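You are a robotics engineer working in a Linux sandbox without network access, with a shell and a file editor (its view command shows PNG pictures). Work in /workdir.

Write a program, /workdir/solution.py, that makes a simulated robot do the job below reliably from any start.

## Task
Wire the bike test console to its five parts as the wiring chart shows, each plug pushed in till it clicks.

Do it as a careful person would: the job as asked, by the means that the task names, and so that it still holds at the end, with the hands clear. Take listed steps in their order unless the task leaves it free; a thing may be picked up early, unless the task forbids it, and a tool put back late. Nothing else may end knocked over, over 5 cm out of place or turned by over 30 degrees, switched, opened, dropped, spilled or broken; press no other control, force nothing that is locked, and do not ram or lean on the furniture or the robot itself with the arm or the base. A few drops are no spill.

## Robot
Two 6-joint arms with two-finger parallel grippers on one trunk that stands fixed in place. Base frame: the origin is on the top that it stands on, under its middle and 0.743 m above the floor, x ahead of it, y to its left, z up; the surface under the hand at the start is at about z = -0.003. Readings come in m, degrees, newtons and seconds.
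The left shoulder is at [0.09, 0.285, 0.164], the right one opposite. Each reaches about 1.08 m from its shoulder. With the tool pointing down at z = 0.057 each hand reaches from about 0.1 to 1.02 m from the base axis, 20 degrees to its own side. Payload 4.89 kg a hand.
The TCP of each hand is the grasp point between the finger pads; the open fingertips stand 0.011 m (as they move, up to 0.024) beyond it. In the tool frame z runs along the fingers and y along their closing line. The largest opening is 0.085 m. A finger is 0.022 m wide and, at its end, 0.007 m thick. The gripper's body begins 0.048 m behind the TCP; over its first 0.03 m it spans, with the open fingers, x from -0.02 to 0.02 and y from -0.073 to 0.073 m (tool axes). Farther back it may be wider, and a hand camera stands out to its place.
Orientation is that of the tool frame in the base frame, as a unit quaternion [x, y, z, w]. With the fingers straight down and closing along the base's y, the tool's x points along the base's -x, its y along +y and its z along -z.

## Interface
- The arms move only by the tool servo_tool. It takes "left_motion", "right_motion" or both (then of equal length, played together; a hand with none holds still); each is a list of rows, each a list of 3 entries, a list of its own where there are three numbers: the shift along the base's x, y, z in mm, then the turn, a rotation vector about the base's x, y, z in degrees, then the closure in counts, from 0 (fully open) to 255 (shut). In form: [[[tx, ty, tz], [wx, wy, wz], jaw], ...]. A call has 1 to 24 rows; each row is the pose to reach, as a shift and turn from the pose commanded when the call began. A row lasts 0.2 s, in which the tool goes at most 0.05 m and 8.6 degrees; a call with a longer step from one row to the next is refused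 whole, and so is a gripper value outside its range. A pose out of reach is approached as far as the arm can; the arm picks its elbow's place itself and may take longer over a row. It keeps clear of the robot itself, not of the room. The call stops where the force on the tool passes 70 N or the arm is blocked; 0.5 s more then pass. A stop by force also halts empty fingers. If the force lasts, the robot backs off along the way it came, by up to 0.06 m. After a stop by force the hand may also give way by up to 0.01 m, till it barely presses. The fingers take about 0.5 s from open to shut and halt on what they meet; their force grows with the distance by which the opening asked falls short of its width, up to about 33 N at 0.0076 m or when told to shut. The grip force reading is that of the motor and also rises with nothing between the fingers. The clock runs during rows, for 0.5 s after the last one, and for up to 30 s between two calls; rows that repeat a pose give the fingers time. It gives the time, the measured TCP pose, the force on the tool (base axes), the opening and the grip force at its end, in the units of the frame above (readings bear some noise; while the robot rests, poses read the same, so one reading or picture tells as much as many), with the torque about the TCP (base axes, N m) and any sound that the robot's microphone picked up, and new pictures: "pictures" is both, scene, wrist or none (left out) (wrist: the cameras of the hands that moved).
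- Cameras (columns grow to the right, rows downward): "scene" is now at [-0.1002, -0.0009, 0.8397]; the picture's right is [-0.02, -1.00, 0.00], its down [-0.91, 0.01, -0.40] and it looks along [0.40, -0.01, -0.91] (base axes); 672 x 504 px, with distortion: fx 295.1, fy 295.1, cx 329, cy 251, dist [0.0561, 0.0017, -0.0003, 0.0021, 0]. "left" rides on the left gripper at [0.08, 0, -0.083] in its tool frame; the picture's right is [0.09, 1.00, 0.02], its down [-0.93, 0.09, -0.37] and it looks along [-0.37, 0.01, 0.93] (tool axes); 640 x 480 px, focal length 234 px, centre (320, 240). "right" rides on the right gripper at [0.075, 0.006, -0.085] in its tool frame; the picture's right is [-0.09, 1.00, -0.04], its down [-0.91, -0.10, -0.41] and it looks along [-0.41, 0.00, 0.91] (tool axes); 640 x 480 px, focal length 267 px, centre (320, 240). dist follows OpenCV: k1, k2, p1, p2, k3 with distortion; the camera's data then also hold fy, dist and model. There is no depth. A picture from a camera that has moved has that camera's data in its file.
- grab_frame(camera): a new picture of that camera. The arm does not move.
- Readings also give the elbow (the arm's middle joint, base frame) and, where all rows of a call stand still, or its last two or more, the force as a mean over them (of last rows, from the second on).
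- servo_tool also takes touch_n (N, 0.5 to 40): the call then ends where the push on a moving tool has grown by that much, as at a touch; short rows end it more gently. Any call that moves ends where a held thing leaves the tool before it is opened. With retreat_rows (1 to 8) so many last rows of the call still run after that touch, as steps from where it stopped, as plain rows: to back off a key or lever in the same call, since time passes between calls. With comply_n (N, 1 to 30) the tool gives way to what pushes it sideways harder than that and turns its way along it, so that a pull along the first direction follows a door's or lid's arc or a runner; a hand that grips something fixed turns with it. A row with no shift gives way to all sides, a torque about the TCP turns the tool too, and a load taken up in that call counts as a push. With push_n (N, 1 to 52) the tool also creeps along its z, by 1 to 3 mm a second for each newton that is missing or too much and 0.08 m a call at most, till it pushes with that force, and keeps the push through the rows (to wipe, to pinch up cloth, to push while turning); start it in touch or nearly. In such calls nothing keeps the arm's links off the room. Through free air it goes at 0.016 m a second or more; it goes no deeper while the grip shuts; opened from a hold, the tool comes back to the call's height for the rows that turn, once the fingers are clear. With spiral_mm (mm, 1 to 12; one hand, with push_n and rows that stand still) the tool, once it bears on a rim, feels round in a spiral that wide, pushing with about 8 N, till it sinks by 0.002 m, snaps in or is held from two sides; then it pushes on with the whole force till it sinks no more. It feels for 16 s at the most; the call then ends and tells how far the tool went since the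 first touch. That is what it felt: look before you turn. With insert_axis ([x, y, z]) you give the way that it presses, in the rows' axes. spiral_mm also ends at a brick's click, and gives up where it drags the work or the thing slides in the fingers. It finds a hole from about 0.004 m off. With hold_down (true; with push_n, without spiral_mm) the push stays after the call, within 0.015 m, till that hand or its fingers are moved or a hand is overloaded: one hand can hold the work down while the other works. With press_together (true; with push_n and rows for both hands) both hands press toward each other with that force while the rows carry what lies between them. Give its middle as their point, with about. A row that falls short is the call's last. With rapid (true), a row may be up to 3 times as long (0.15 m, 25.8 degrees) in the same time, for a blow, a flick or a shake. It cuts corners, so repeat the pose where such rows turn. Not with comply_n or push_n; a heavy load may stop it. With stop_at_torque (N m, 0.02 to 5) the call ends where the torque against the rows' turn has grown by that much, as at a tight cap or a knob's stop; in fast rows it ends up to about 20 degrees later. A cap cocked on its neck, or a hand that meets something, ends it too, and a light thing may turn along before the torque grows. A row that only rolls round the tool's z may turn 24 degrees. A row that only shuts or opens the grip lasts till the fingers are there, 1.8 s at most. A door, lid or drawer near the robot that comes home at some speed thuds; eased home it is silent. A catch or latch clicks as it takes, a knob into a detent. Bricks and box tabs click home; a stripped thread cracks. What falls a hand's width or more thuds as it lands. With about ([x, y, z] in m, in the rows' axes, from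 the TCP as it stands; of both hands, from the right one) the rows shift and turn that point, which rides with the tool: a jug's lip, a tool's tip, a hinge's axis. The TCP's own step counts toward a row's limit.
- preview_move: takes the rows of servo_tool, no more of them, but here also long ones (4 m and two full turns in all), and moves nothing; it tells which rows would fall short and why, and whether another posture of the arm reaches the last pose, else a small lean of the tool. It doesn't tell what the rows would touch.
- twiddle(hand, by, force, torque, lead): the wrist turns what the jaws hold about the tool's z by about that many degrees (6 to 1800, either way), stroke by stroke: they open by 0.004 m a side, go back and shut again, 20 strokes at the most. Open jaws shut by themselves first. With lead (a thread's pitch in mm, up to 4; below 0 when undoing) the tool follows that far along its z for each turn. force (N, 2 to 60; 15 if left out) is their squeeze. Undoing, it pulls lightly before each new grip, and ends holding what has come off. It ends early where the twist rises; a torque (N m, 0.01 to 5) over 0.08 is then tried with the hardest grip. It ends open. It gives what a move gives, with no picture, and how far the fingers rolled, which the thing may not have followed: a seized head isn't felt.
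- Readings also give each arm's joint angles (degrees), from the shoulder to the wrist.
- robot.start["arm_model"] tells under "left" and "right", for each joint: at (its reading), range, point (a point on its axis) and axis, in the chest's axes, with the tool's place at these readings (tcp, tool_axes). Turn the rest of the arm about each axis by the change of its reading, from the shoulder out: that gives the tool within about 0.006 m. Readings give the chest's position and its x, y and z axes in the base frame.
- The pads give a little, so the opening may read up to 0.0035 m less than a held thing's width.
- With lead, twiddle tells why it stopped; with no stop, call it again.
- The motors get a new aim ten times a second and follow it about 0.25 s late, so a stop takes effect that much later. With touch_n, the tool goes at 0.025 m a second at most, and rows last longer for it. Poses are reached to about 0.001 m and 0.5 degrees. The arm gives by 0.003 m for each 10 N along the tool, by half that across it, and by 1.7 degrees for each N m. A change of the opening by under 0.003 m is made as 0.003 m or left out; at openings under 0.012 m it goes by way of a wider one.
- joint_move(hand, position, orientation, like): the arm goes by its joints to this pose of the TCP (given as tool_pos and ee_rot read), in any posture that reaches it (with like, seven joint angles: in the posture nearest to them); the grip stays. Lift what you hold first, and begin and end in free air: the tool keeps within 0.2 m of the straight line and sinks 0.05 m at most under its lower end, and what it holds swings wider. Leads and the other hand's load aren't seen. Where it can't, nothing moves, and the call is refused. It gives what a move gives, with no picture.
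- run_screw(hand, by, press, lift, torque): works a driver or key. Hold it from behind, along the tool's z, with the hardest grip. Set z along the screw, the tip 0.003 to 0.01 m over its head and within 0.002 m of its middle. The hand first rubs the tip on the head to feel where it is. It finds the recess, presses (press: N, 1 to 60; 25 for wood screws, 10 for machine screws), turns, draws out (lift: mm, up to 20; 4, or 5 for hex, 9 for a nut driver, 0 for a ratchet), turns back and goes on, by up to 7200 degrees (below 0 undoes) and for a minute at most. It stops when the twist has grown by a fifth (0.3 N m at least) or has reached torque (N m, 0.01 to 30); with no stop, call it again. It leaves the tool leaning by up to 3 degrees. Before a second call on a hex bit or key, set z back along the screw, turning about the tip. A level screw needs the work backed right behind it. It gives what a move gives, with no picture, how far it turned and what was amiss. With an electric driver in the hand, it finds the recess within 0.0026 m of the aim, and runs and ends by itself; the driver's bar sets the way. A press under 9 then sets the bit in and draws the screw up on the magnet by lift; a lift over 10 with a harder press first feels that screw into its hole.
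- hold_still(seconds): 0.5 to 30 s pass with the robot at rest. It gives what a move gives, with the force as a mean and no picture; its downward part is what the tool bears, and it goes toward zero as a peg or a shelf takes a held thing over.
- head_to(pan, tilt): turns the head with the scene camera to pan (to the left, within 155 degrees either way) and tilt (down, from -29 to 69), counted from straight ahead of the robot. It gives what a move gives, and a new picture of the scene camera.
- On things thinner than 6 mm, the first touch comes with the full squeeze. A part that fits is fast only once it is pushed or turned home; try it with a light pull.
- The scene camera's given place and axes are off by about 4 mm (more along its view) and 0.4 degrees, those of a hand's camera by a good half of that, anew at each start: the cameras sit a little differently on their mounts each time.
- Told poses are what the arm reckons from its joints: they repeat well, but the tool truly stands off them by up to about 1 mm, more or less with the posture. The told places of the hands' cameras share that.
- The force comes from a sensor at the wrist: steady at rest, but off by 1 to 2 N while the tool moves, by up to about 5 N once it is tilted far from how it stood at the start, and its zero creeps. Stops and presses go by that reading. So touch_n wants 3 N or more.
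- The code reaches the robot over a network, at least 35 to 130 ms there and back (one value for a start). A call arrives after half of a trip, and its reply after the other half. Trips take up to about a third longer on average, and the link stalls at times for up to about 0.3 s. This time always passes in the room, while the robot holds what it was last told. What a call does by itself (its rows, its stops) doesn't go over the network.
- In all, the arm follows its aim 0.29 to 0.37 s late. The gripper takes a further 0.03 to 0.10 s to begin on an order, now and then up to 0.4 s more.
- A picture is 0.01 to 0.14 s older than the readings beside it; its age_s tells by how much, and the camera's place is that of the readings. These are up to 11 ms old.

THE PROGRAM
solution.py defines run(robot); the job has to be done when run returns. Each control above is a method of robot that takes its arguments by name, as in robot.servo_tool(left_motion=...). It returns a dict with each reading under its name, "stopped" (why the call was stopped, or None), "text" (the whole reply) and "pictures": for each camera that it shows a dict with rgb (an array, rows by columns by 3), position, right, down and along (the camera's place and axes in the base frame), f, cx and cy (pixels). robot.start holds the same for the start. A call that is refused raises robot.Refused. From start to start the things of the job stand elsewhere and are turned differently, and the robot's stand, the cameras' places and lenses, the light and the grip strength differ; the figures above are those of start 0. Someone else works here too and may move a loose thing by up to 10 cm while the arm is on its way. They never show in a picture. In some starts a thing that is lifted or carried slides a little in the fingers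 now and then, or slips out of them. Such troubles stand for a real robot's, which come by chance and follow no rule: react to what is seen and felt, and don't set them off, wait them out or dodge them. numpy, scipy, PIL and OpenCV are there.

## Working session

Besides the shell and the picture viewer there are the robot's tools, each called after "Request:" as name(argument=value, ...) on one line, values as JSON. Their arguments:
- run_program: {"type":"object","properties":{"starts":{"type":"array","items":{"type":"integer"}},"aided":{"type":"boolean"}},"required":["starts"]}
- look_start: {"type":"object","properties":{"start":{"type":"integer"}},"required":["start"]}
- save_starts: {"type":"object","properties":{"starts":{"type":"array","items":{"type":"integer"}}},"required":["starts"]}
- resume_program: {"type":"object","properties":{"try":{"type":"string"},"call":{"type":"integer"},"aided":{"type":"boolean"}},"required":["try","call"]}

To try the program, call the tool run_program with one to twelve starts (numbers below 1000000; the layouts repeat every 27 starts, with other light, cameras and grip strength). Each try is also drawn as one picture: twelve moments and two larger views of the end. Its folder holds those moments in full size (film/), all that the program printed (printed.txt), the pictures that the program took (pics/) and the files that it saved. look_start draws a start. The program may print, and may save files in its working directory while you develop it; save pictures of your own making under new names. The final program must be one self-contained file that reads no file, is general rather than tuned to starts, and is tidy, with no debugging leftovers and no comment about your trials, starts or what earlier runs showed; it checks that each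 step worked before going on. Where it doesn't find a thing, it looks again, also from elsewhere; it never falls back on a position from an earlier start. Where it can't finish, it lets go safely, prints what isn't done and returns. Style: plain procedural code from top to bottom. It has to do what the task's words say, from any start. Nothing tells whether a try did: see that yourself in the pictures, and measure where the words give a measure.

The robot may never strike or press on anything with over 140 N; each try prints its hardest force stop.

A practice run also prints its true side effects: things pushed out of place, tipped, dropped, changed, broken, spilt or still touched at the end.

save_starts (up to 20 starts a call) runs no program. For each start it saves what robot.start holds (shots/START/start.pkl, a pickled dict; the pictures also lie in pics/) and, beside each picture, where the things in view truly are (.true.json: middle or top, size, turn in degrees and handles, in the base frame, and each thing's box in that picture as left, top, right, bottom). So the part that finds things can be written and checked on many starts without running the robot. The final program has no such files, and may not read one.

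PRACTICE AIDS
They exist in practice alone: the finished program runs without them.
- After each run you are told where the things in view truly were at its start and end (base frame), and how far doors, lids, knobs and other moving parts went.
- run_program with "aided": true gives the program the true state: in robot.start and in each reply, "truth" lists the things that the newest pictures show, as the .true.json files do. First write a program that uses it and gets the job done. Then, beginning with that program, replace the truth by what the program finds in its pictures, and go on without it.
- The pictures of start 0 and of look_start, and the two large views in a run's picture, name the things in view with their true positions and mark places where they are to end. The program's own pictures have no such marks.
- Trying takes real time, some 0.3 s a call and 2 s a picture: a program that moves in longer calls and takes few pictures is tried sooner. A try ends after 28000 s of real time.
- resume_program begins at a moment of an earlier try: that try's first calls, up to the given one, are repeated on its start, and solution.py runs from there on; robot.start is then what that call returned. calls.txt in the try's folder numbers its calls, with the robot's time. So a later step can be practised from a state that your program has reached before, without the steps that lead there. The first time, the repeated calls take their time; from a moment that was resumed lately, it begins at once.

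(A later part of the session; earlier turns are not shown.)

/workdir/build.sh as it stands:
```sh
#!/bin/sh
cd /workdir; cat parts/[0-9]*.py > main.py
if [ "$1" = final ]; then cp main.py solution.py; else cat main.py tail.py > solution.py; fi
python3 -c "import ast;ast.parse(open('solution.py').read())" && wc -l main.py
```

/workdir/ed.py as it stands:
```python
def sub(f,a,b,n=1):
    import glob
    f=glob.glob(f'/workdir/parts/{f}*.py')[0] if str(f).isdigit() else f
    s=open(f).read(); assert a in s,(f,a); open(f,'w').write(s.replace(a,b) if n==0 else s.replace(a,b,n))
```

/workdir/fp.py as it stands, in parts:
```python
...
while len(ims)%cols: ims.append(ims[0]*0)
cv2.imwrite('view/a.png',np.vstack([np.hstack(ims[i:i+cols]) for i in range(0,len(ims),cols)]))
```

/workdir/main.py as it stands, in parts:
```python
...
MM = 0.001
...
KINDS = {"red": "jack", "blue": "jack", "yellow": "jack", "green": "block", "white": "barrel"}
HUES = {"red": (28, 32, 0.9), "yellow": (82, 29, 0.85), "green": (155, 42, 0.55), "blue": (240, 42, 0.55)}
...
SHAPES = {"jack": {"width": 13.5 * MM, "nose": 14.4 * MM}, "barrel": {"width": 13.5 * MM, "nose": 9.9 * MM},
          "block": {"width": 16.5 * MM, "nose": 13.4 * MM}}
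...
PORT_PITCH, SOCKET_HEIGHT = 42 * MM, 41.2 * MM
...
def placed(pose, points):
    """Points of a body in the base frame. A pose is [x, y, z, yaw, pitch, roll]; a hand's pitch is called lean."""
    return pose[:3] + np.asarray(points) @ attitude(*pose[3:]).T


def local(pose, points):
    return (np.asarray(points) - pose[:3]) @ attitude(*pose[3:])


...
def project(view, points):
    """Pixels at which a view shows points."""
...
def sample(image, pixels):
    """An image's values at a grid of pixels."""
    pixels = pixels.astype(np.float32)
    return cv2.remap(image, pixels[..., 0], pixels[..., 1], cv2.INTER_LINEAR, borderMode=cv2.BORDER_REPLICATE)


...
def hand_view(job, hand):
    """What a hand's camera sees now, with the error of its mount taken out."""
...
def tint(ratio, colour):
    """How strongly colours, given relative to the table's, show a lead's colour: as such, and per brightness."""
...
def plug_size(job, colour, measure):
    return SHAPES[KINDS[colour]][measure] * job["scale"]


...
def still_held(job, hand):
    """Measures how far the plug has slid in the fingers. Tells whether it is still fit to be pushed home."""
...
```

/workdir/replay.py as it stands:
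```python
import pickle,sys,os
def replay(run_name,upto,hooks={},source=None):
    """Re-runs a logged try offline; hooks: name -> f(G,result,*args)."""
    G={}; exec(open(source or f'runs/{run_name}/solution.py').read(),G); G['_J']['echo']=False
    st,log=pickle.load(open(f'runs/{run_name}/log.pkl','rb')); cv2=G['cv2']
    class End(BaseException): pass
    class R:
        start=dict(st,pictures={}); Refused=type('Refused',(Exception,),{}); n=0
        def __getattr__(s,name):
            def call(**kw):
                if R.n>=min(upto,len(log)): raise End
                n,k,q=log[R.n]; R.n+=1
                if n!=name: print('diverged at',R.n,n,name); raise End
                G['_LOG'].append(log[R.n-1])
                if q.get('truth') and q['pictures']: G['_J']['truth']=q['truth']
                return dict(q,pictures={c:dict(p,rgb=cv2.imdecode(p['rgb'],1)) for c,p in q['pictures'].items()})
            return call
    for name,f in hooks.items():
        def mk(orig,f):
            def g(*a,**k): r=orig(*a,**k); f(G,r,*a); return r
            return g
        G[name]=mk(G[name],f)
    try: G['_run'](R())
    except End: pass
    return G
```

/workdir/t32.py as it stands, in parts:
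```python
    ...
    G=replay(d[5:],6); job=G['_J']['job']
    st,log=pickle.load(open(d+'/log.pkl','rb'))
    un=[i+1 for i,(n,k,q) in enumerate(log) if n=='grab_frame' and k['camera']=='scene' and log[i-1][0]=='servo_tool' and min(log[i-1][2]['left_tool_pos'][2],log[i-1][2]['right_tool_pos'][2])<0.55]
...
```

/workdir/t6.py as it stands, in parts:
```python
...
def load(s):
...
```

```bash
cd /workdir && cat tail.py; cat heldstat.py; cat t35.py; grep -n -B3 -A8 still_held runs/018_start94/trace.txt | head -60
```

```text
# ==== development harness ====
import pickle as _pk, traceback as _tb, time as _tm
np.set_printoptions(precision=1, suppress=True, linewidth=200, floatmode="fixed")
_LOG, _OUT, _J = [], [], {}
def _say(*a):
    r = _J.get("job", {}).get("reply", {})
    _OUT.append(f"[{len(_LOG)} t{r.get('clock', 0):.0f}] " + " ".join(str(x) for x in a))
    if _J.get("echo"): print(_OUT[-1])
class _Rec:
    def __init__(s, robot): s.r = robot; s.start = robot.start; s.Refused = robot.Refused
    def __getattr__(s, name):
        def call(**kw):
            r = getattr(s.r, name)(**kw)
            q = dict(r); q["pictures"] = {c: dict(p, rgb=cv2.imencode(".png", np.asarray(p["rgb"], np.uint8))[1]) for c, p in (r.get("pictures") or {}).items()}
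            _LOG.append((name, kw, q))
            if r.get("truth") and r.get("pictures"): _J["truth"] = r["truth"]
            heard = re.findall(r"heard:.*", r.get("text", ""))
            if r.get("stopped") or [h for h in heard if "snap" not in h]: _say("  !!", name, str(r.get("stopped"))[:150], heard)
            return r
        return call
def _rl(job, p): return np.r_[local(job["rail"], p[:3]) / MM, wrap(p[3] - job["rail"][3]) / DEG, np.array(p[4:]) / DEG]
def _sp(p): return np.r_[p[:3] / MM, p[3:] / DEG]
def _terr(job, colour, p):
    T = [t for t in _J.get("truth", []) if t["name"] == colour + " plug"]
    if not T or p is None: return ""
    c = placed(p, [plug_size(job, colour, "nose") / 2, 0, 0]); t = min(T, key=lambda t: np.linalg.norm(c - t["centre"]))
    return f"err {(c - t['centre']) @ attitude(p[3]) / MM} tilt {t.get('tilt')}"
def _wrap(name, after):
    if name not in globals(): return
    f = globals()[name]
    def g(*a, **k):
        if isinstance(a[0], dict) and "robot" in a[0]: _J["job"] = a[0]
        n = len(_LOG); r = f(*a, **k); _J["n0"] = n
        try: after(r, *a, **k)
        except Exception as e: _say("harness", name, repr(e))
        return r
    globals()[name] = g
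def _push(r, job, hand, home, nose, *a):
    A = attitude(home[3]); s = ""
    for n, kw, q in _LOG[_J["n0"]:]:
        d = (np.array(q[hand + "_tool_pos"]) - home[:3]) @ A / MM; F = np.array(q[hand + "_contact_force"]) @ A
        s += f" {d[0]:.1f}/{-F[0]:.0f}" + ("*" if "snap" in q["text"] else "")
    _say("    push", r, s, "side", d[1:], F[1:])
def _held(r, job, hand, *a):
    pose = measured(job, hand); s = ""; held = job["held"]
    S = job["sockets"][hand]; i = np.linalg.norm(S - pose[:3], axis=1).argmin()
    h = hole_in(hand_view(job, hand), S[i], job["rail"][3], SOCKET_KINDS[i], 3 * MM)
    if h is not None: s = f"hole {((h - S[i]) @ attitude(job['rail'][3]) / MM)[1:]}"
    p = np.r_[placed(pose, held["middle"]), pose[3], pose[4] - held["lean"], pose[5]]
    _say("    held", r, _sp(held["seat"])[[0, 2, 4]], "->", _sp(_J["ih"][0])[[0, 2, 4]], round(_J["ih"][1], 2), "SLIP" * bool(held["slip"].any()), _terr(job, held["colour"], p), s)
def _ip(job, p): return np.round(_rl(job, p)[[0, 1, 3]]).astype(int).tolist()
def _zpr(job, h, p): return np.r_[(p[2] - job["table"][h]) / MM, p[4:] / DEG]
_wrap("fit_plug", lambda r, *a, **k: _J.update(share=r[1]))
_wrap("in_hand", lambda r, *a, **k: _J.update(ih=r))
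_wrap("rail_in", lambda r, *a: _say("rail", _sp(r[0]), round(float(r[1]), 2)))
_wrap("chart_in", lambda r, *a: r is None and _say("chart", r))
_wrap("mount_error", lambda r, *a: _say("mount", _sp(r[0]), round(r[1], 2)))
_wrap("fit_sockets", lambda r, job, h: _say("sockets", h, r, _sp(job["rail"])[:4], round(job.get("scale", 0), 3), job["sighted"].get(h)))
_wrap("pick_hand", lambda r, job, s: _say("NEXT", s["colour"], _ip(job, s["pose"]), "->", s["socket"], r, "DRAW" * bool(s["draw"]), round(float(s["cost"]), 1)))
_wrap("look_down", lambda r, job, h, p: _say("  look", [(q["colour"][0], *_ip(job, q["pose"]), round(float(q["share"]), 2)) for q in r["plugs"] if distance(q["pose"], p) < 0.05]))
_wrap("plugging_hold", lambda r, job, h, g, plug, *a: r is None and _say("  no room", _zpr(job, h, plug["pose"])))
_wrap("hover", lambda r, job, h, plug, hold, grip: _say("    hover", None if r is None else _zpr(job, h, r), np.round(_J["share"], 2).tolist(), _terr(job, plug["colour"], r)))
_wrap("take", lambda r, job, h, hold, grip, *a: _say("    take", r, "lean", round(grip[4] / DEG), "step", hold["step"], "w/gap/tips", np.array([hold["width"], hold["gap"], hold["tips"]]) / MM, "read", round(finger_gap(job, h) / MM, 1)))
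_wrap("pick_up", lambda r, job, *a: r or _say("    pick_up failed", _J.get("ih") and (_sp(_J["ih"][0]), _J["ih"][1])))
_wrap("still_held", _held)
_wrap("push", _push)
_wrap("shift_plug", lambda r, job, h, g, plug, goal, tries: _say("  SHIFT", r, "goal" * (goal is not None), "to", _ip(job, job["aim"][h])))
_wrap("tip_over", lambda r, *a: _say("  TIP", r))
_wrap("redo_lead", lambda r, job, c: _say("REDO", c))
_wrap("deliver", lambda r, *a: _say("  PLUG", r))
_wrap("look_at_seats", lambda r, job, ss: _say("seats", r[0], {s: p and round(float(p["out"]) / MM, 1) for s, p in zip(ss, r[1])}))
_run = run
def run(robot):
    try: _run(_Rec(robot))
    except Exception: _say(_tb.format_exc()); print("CRASH", _tb.format_exc()[-300:])
    if _J.get("echo") is None:
        open("trace.txt", "w").write("\n".join(_OUT) + "\n")
        _pk.dump(({k: v for k, v in robot.start.items() if k != "pictures"}, _LOG), open("log.pkl", "wb"))
import re,sys,glob,numpy as np
R=[]
for f in sorted(sum([glob.glob(f'runs/{a}*/trace.txt') for a in sys.argv[1:]],[])):
    L=open(f).read().split('\n')
    for i,l in enumerate(L):
        if 'NEXT' in l or 'REDO' in l: cur=l.split()
        if ' take ' in l: tk=l
        if ' hover ' in l: hv=l
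        if ' held ' in l and 'err' in l:
            v=[float(x) for x in re.findall(r'-?\d+\.?\d*',l.split('held')[1])]
            res=re.search(r'push (\w+)',L[i+1]); h=[float(x) for x in re.findall(r'-?\d+\.?\d*',hv.split('hover')[1])]
            R.append((f[5:-10],l.split()[0][1:],cur[3][0],'left' in cur,v[:11],res and res[1],h[1:3]))
ok=np.array([r[4] for r in R if r[5]=='clicked'])
np.set_printoptions(precision=1,suppress=True,linewidth=200)
print(len(R),len(ok),'\nseat0 xzp, seat1 xzp, share, err xyz, tilt'); print(ok.mean(0)); print(ok.std(0)); print(ok.min(0)); print(ok.max(0))
for r in R:
    if r[5]!='clicked' or abs(r[4][4])>1.6 or abs(r[4][5]-2)>4: print(*r[:4],np.array(r[4]),*r[5:])
from replay import *
import numpy as np,inspect,time,re
for run,hand in (('017_start34','right'),('017_start67','left'),('017_start34','left'),('015_start31','left')):
    G0=replay(run,12); job=G0['_J']['job']
    G={}; src=open('main.py').read(); exec(src,G)
    code=src[src.index('def arm_joints'):src.index('def arm_room')].replace('def arm_joints','def ik').replace('return np.array(places[2::3])','return angles/DEG+model["at"]'); exec(code,G)
    def move(job,hand,poses,**k):
        path=G['path_through'](job['aim'][hand],poses,0.045); n=G['passable'](job,hand,path)
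        if n: job['reply'][hand+'_joint angles']=G['ik'](job,hand,path[:n]); job['aim'][hand]=path[n-1]
        return n==len(path)
    G['move']=move; job['reply']=dict(job['reply']); G['park'](job,hand)
    a0=job['reply'][hand+'_joint angles']; r0=job['aim'][hand]; rng=np.random.default_rng(0); bad=0; rem=[]; t=time.time()
    for i in range(300):
        p=G['on_rail'](job,rng.uniform(-0.26,-0.06),rng.uniform(-0.4,0.4),0.16,0,-0.26)
        job['gap'][hand]=0.085
        G['fly'](job,hand,p); rem.append(np.linalg.norm((job['aim'][hand]-p)[:3]))
        q=p.copy(); q[2]=0.075; q[3]+=rng.uniform(-1.5,1.5); q[4]=rng.uniform(-.3,.3); job['gap'][hand]=0.02
        g=G['nudged'](q,up=-0.055)
        if G['clear_of_rig'](job,[g],0.02) and G['arm_room'](job,hand,G['path_through'](job['aim'][hand],[q],0.1)+[q,g])[-2:].min()>0:
            if not G['fly'](job,hand,q): print(' hover fail',np.round(q*1000)[:2],np.round(job['aim'][hand]*1000)[:3])
            else: move(job,hand,[g]); move(job,hand,[G['at_least'](g,0.21)])
        if not G['park'](job,hand): bad+=1; print(' park fail',np.round(job['aim'][hand]*1000)[:3])
        job['reply'][hand+'_joint angles']=a0; job['aim'][hand]=r0
    print(run,hand,bad,np.round(np.sort(rem)[-8:]*1000),round((time.time()-t)/120,2))
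```

```bash
cd /workdir && cat > t36.py <<'EOF'
import pickle,glob,re,sys,numpy as np,cv2
G={}; exec(open('main.py').read(),G)
num=lambda s:[float(x) for x in re.findall(r'-?\d+\.?\d*',s)]
D=[]
for d in sorted(sum([glob.glob(f'runs/{a}*') for a in sys.argv[2:]],[])):
    st,log=pickle.load(open(d+'/log.pkl','rb')); L=open(d+'/trace.txt').read().split('\n'); mount={}; rail={}; last=[]
    for i,l in enumerate(L):
        if '] mount' in l:
            n=int(num(l)[0]); h=list(log[n-1][2]['pictures'])[0]; v=num(l.split('mount')[1]); mount[h]=np.array(v[:6])*([.001]*3+[np.pi/180]*3)
        if '] sockets' in l:
            h=l.split()[3]; v=num(l.split(h)[1]); rail[h]=np.r_[np.array(v[:3])/1000,np.radians(v[3]),0,0]; scale=v[4]
        if 'NEXT' in l or 'REDO' in l: colour=l.split()[3]
        if '  look ' in l: nl=int(num(l)[0])
        if ' held ' in l:
            n=int(num(l)[0]); q=log[n-1][2]
            if not q['pictures']: continue
            h=list(q['pictures'])[0]
            def view(q):
                q=dict(q,pictures={c:dict(p,rgb=cv2.imdecode(p['rgb'],1)) for c,p in q['pictures'].items()})
                job={'reply':q,'mount':mount}; return G['hand_view'](job,h),G['measured'](job,h)
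            try: v,pose=view(q); v['table']=view(log[nl-1][2])[0]['table']
            except Exception as e: print(d,n,repr(e)); continue
            v['rgb']=v['rgb'].astype(np.uint8)
            D.append(dict(run=d[5:],n=n,colour=colour,view=v,pose=pose,rail=rail[h],scale=scale,next=L[i+1][:150]))
pickle.dump(D,open(sys.argv[1],'wb')); print(len(D))
EOF
python3 t36.py view/pre.pkl 014 015 017 018 019 020
cat > t37.py <<'EOF'
import pickle,sys,numpy as np,cv2
exec(open('main.py').read())
D=pickle.load(open(sys.argv[1],'rb')); R=[]
for e in D:
    v=dict(e['view'],rgb=e['view']['rgb'].astype(np.float32)); pose,rail=e['pose'],e['rail']
    left=local(rail,placed(pose,[0,0,-0.017]))[1]
    sock=np.r_[placed(rail,[0,left,SOCKET_HEIGHT*e['scale']]),rail[3],0,pose[5]]
    nose=SHAPES[KINDS[e['colour']]]['nose']/MM
    pts=placed(sock,np.stack(np.meshgrid(np.arange(-16-nose,8.1),np.arange(-8,8.1),[0]),-1)[:,:,0]*MM)
    px=project(v,pts); ratio=(sample(v['rgb'],px)+4)/(v['table']+4)
    c={k:int((tint(ratio,k)[1]>0.6).sum()) for k in KINDS if k!=e['colour']}
    im=e['view']['rgb'][...,::-1].copy(); x,y=px.mean((0,1)).astype(int)
    im=cv2.resize(im[y-60:y+50,x-55:x+55],None,fx=2,fy=2,interpolation=cv2.INTER_CUBIC)
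    cv2.polylines(im,[np.rint((px[[0,0,-1,-1],[0,-1,-1,0]]-[x-55,y-60])*2+0.5).astype(np.int32)],True,(255,0,255),1)
    im=im[::-1,::-1].copy(); k=max(c,key=c.get)
    cv2.putText(im,f"{e['run'][1:3]}s{e['run'][9:]} {e['n']} {k[0]}{c[k]}",(2,12),0,0.45,(0,255,255),1)
    R.append((max(c[k] for k in c if k!='white'),c.get('white',0),im))
print(sorted([r[0] for r in R])[-40:]); print(sorted([r[1] for r in R])[::-10])
ims=[r[2] for r in sorted(R,key=lambda r:-r[0])[:16]]+[r[2] for r in sorted(R,key=lambda r:-r[1])[:16]]
cv2.imwrite('view/a.png',np.vstack([np.hstack(ims[i:i+8]) for i in range(0,32,8)]))
EOF
python3 t37.py view/pre.pkl
```

```text
runs/017_start33 450 KeyError('robot')
runs/017_start67 914 KeyError('robot')Traceback (most recent call last):
  File "/workdir/t36.py", line 6, in <module>
    st,log=pickle.load(open(d+'/log.pkl','rb')); L=open(d+'/trace.txt').read().split('\n'); mount={}; rail={}; last=[]
                       ~~~~^^^^^^^^^^^^^^^^^^^
FileNotFoundError: [Errno 2] No such file or directory: 'runs/019_start94/log.pkl'
Traceback (most recent call last):
  File "/workdir/t37.py", line 3, in <module>
    D=pickle.load(open(sys.argv[1],'rb')); R=[]
                  ~~~~^^^^^^^^^^^^^^^^^^
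FileNotFoundError: [Errno 2] No such file or directory: 'view/pre.pkl'
```

View /workdir/view/a.png

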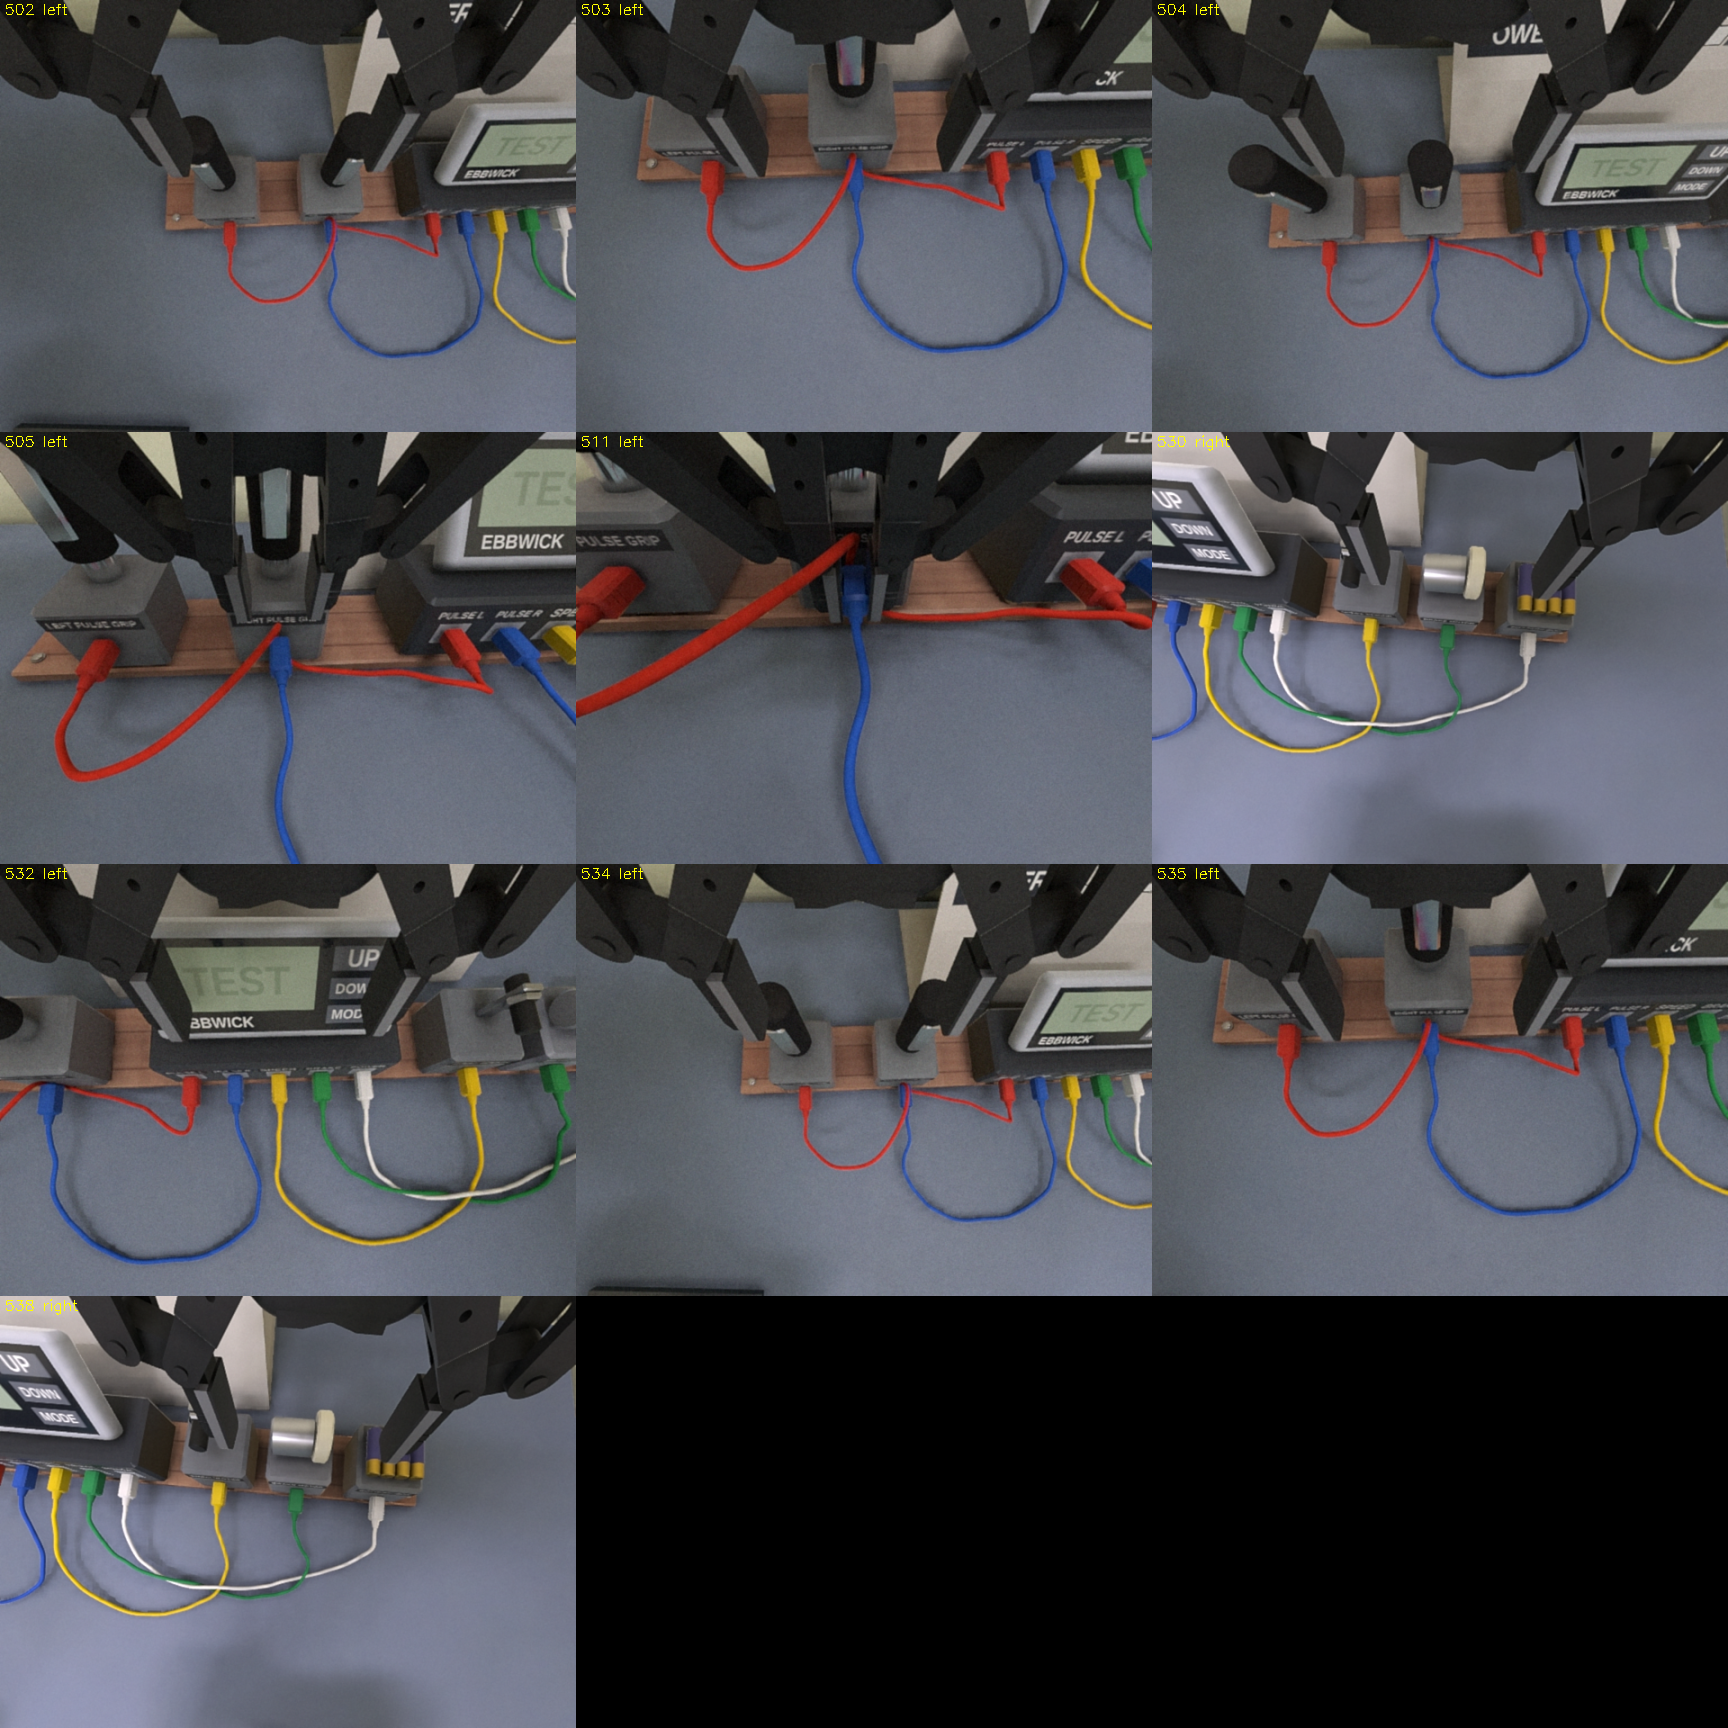

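```bash
cd /workdir && python3 t36.py view/pre.pkl 014 015 017 018 && python3 t37.py view/pre.pkl
```

```text
runs/017_start33 450 KeyError('robot')
runs/017_start67 914 KeyError('robot')
368
[0, 0, 0, 0, 0, 0, 0, 0, 0, 0, 0, 0, 0, 0, 0, 0, 0, 0, 0, 0, 0, 0, 0, 0, 0, 0, 0, 0, 0, 0, 2, 2, 5, 5, 7, 8, 9, 24, 40, 73]
[13, 0, 0, 0, 0, 0, 0, 0, 0, 0, 0, 0, 0, 0, 0, 0, 0, 0, 0, 0, 0, 0, 0, 0, 0, 0, 0, 0, 0, 0, 0, 0, 0, 0, 0, 0, 0]
```

View /workdir/view/a.png

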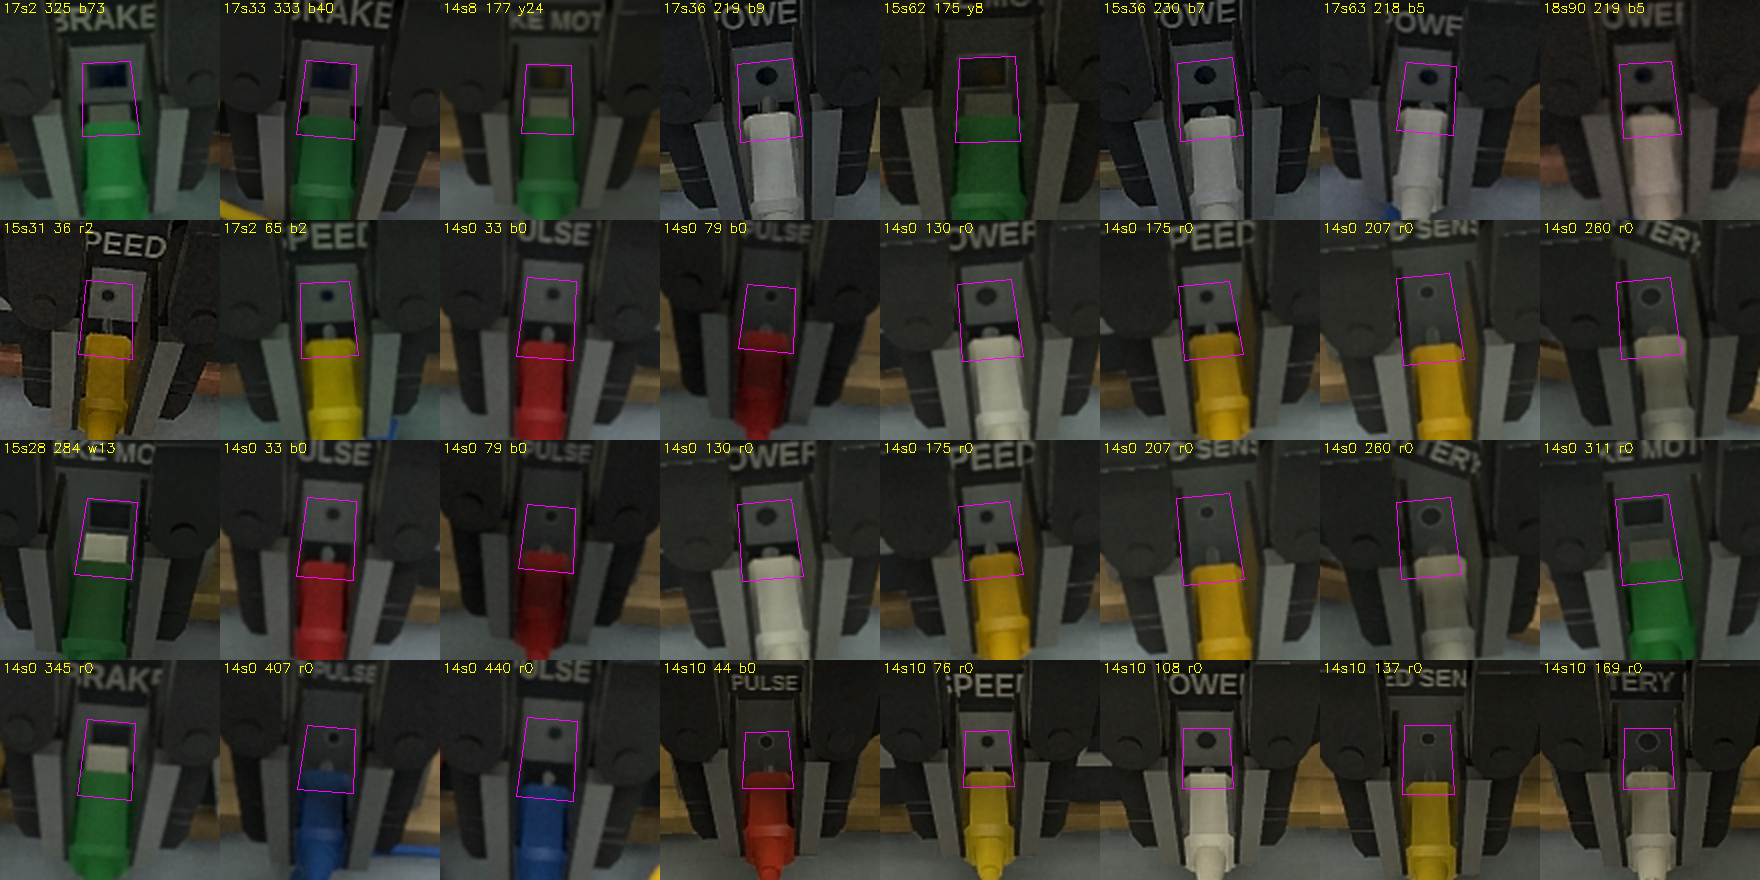

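```bash
cd /workdir && cat > e46.py <<'EOF'
from ed import sub
sub(60,'''def home_pose(job, socket, roll):''','''def nose_clear(job, hand, socket):
    """Whether no other cord lies on the held plug's nose or before the socket, where it would be pinched."""
    held, view = job["held"], hand_view(job, hand)
    ahead, left = np.meshgrid(np.arange(-16 - plug_size(job, held["colour"], "nose") / MM, -7), np.arange(-8, 9))
    strip = placed(np.r_[job["sockets"][hand][socket], job["rail"][3]], np.stack([ahead, left, 0 * left], -1) * MM)
    ratio = (sample(view["rgb"], project(view, strip)) + 4) / (held["table"] + 4)
    others = set(HUES if KINDS[held["colour"]] == "block" else KINDS) - {held["colour"]}
    return all((tint(ratio, colour)[1] > 0.6).sum() < 12 for colour in others)


def home_pose(job, socket, roll):''')
sub(60,"    if arrived and still_held(job, hand):","    if arrived and still_held(job, hand) and nose_clear(job, hand, socket):")
EOF
python3 e46.py && ./build.sh && sed -i 's/np.arange(-16-nose,8.1)/np.arange(-16-nose,-7)/' t37.py && python3 t37.py view/pre.pkl && python3 - <<'EOF'
import cv2,numpy as np
exec(open('/workdir/main.py').read())
t=cv2.imread('/workdir/runs/021_start21/pics/303_left.png')[...,::-1].astype(np.float32); table=np.median(t[:140:4,120:-120:4],(0,1))
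im=cv2.imread('/workdir/runs/021_start21/pics/316_left.png')[::-1,::-1,::-1].astype(np.float32)
c=tint((im[139:160,292:324]+4)/(table+4),'red')[1]>0.6
print(c.mean(), c.mean()*17*17)
EOF
```

```text
1490 main.py
[0, 0, 0, 0, 0, 0, 0, 0, 0, 0, 0, 0, 0, 0, 0, 0, 0, 0, 0, 0, 0, 0, 0, 0, 0, 0, 0, 0, 0, 0, 0, 0, 0, 0, 0, 0, 0, 0, 0, 2]
[13, 0, 0, 0, 0, 0, 0, 0, 0, 0, 0, 0, 0, 0, 0, 0, 0, 0, 0, 0, 0, 0, 0, 0, 0, 0, 0, 0, 0, 0, 0, 0, 0, 0, 0, 0, 0]
0.28273809523809523 81.71130952380952
```

```bash
cd /workdir && cat > e47.py <<'EOF'
from ed import sub
sub(60,'''    """Whether no other cord lies on the held plug's nose or before the socket, where it would be pinched."""
''','''    """Whether no other cord lies on the held plug's nose or before the socket, where it would be pinched.

    A cord that shows there time after time is taken to lie on the rail below."""
''')
sub(60,'''    return all((tint(ratio, colour)[1] > 0.6).sum() < 12 for colour in others)
''','''    fouled = any((tint(ratio, colour)[1] > 0.6).sum() > 11 for colour in others)
    job["fouled"][socket] += fouled
    return not fouled or job["fouled"][socket] > 3
''')
sub(70,'''"rail": np.zeros(6)}''','''"fouled": [0] * 10, "rail": np.zeros(6)}''')
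EOF
python3 e47.py && ./build.sh && ls runs | sed 's/.*start//' | sort -n | uniq | tr '\n' ' '
```

```text
1494 main.py
0 1 2 3 4 5 8 10 14 15 16 17 18 19 20 21 22 23 28 31 33 34 36 38 39 40 54 55 57 58 60 61 62 63 65 66 67 90 94 
```

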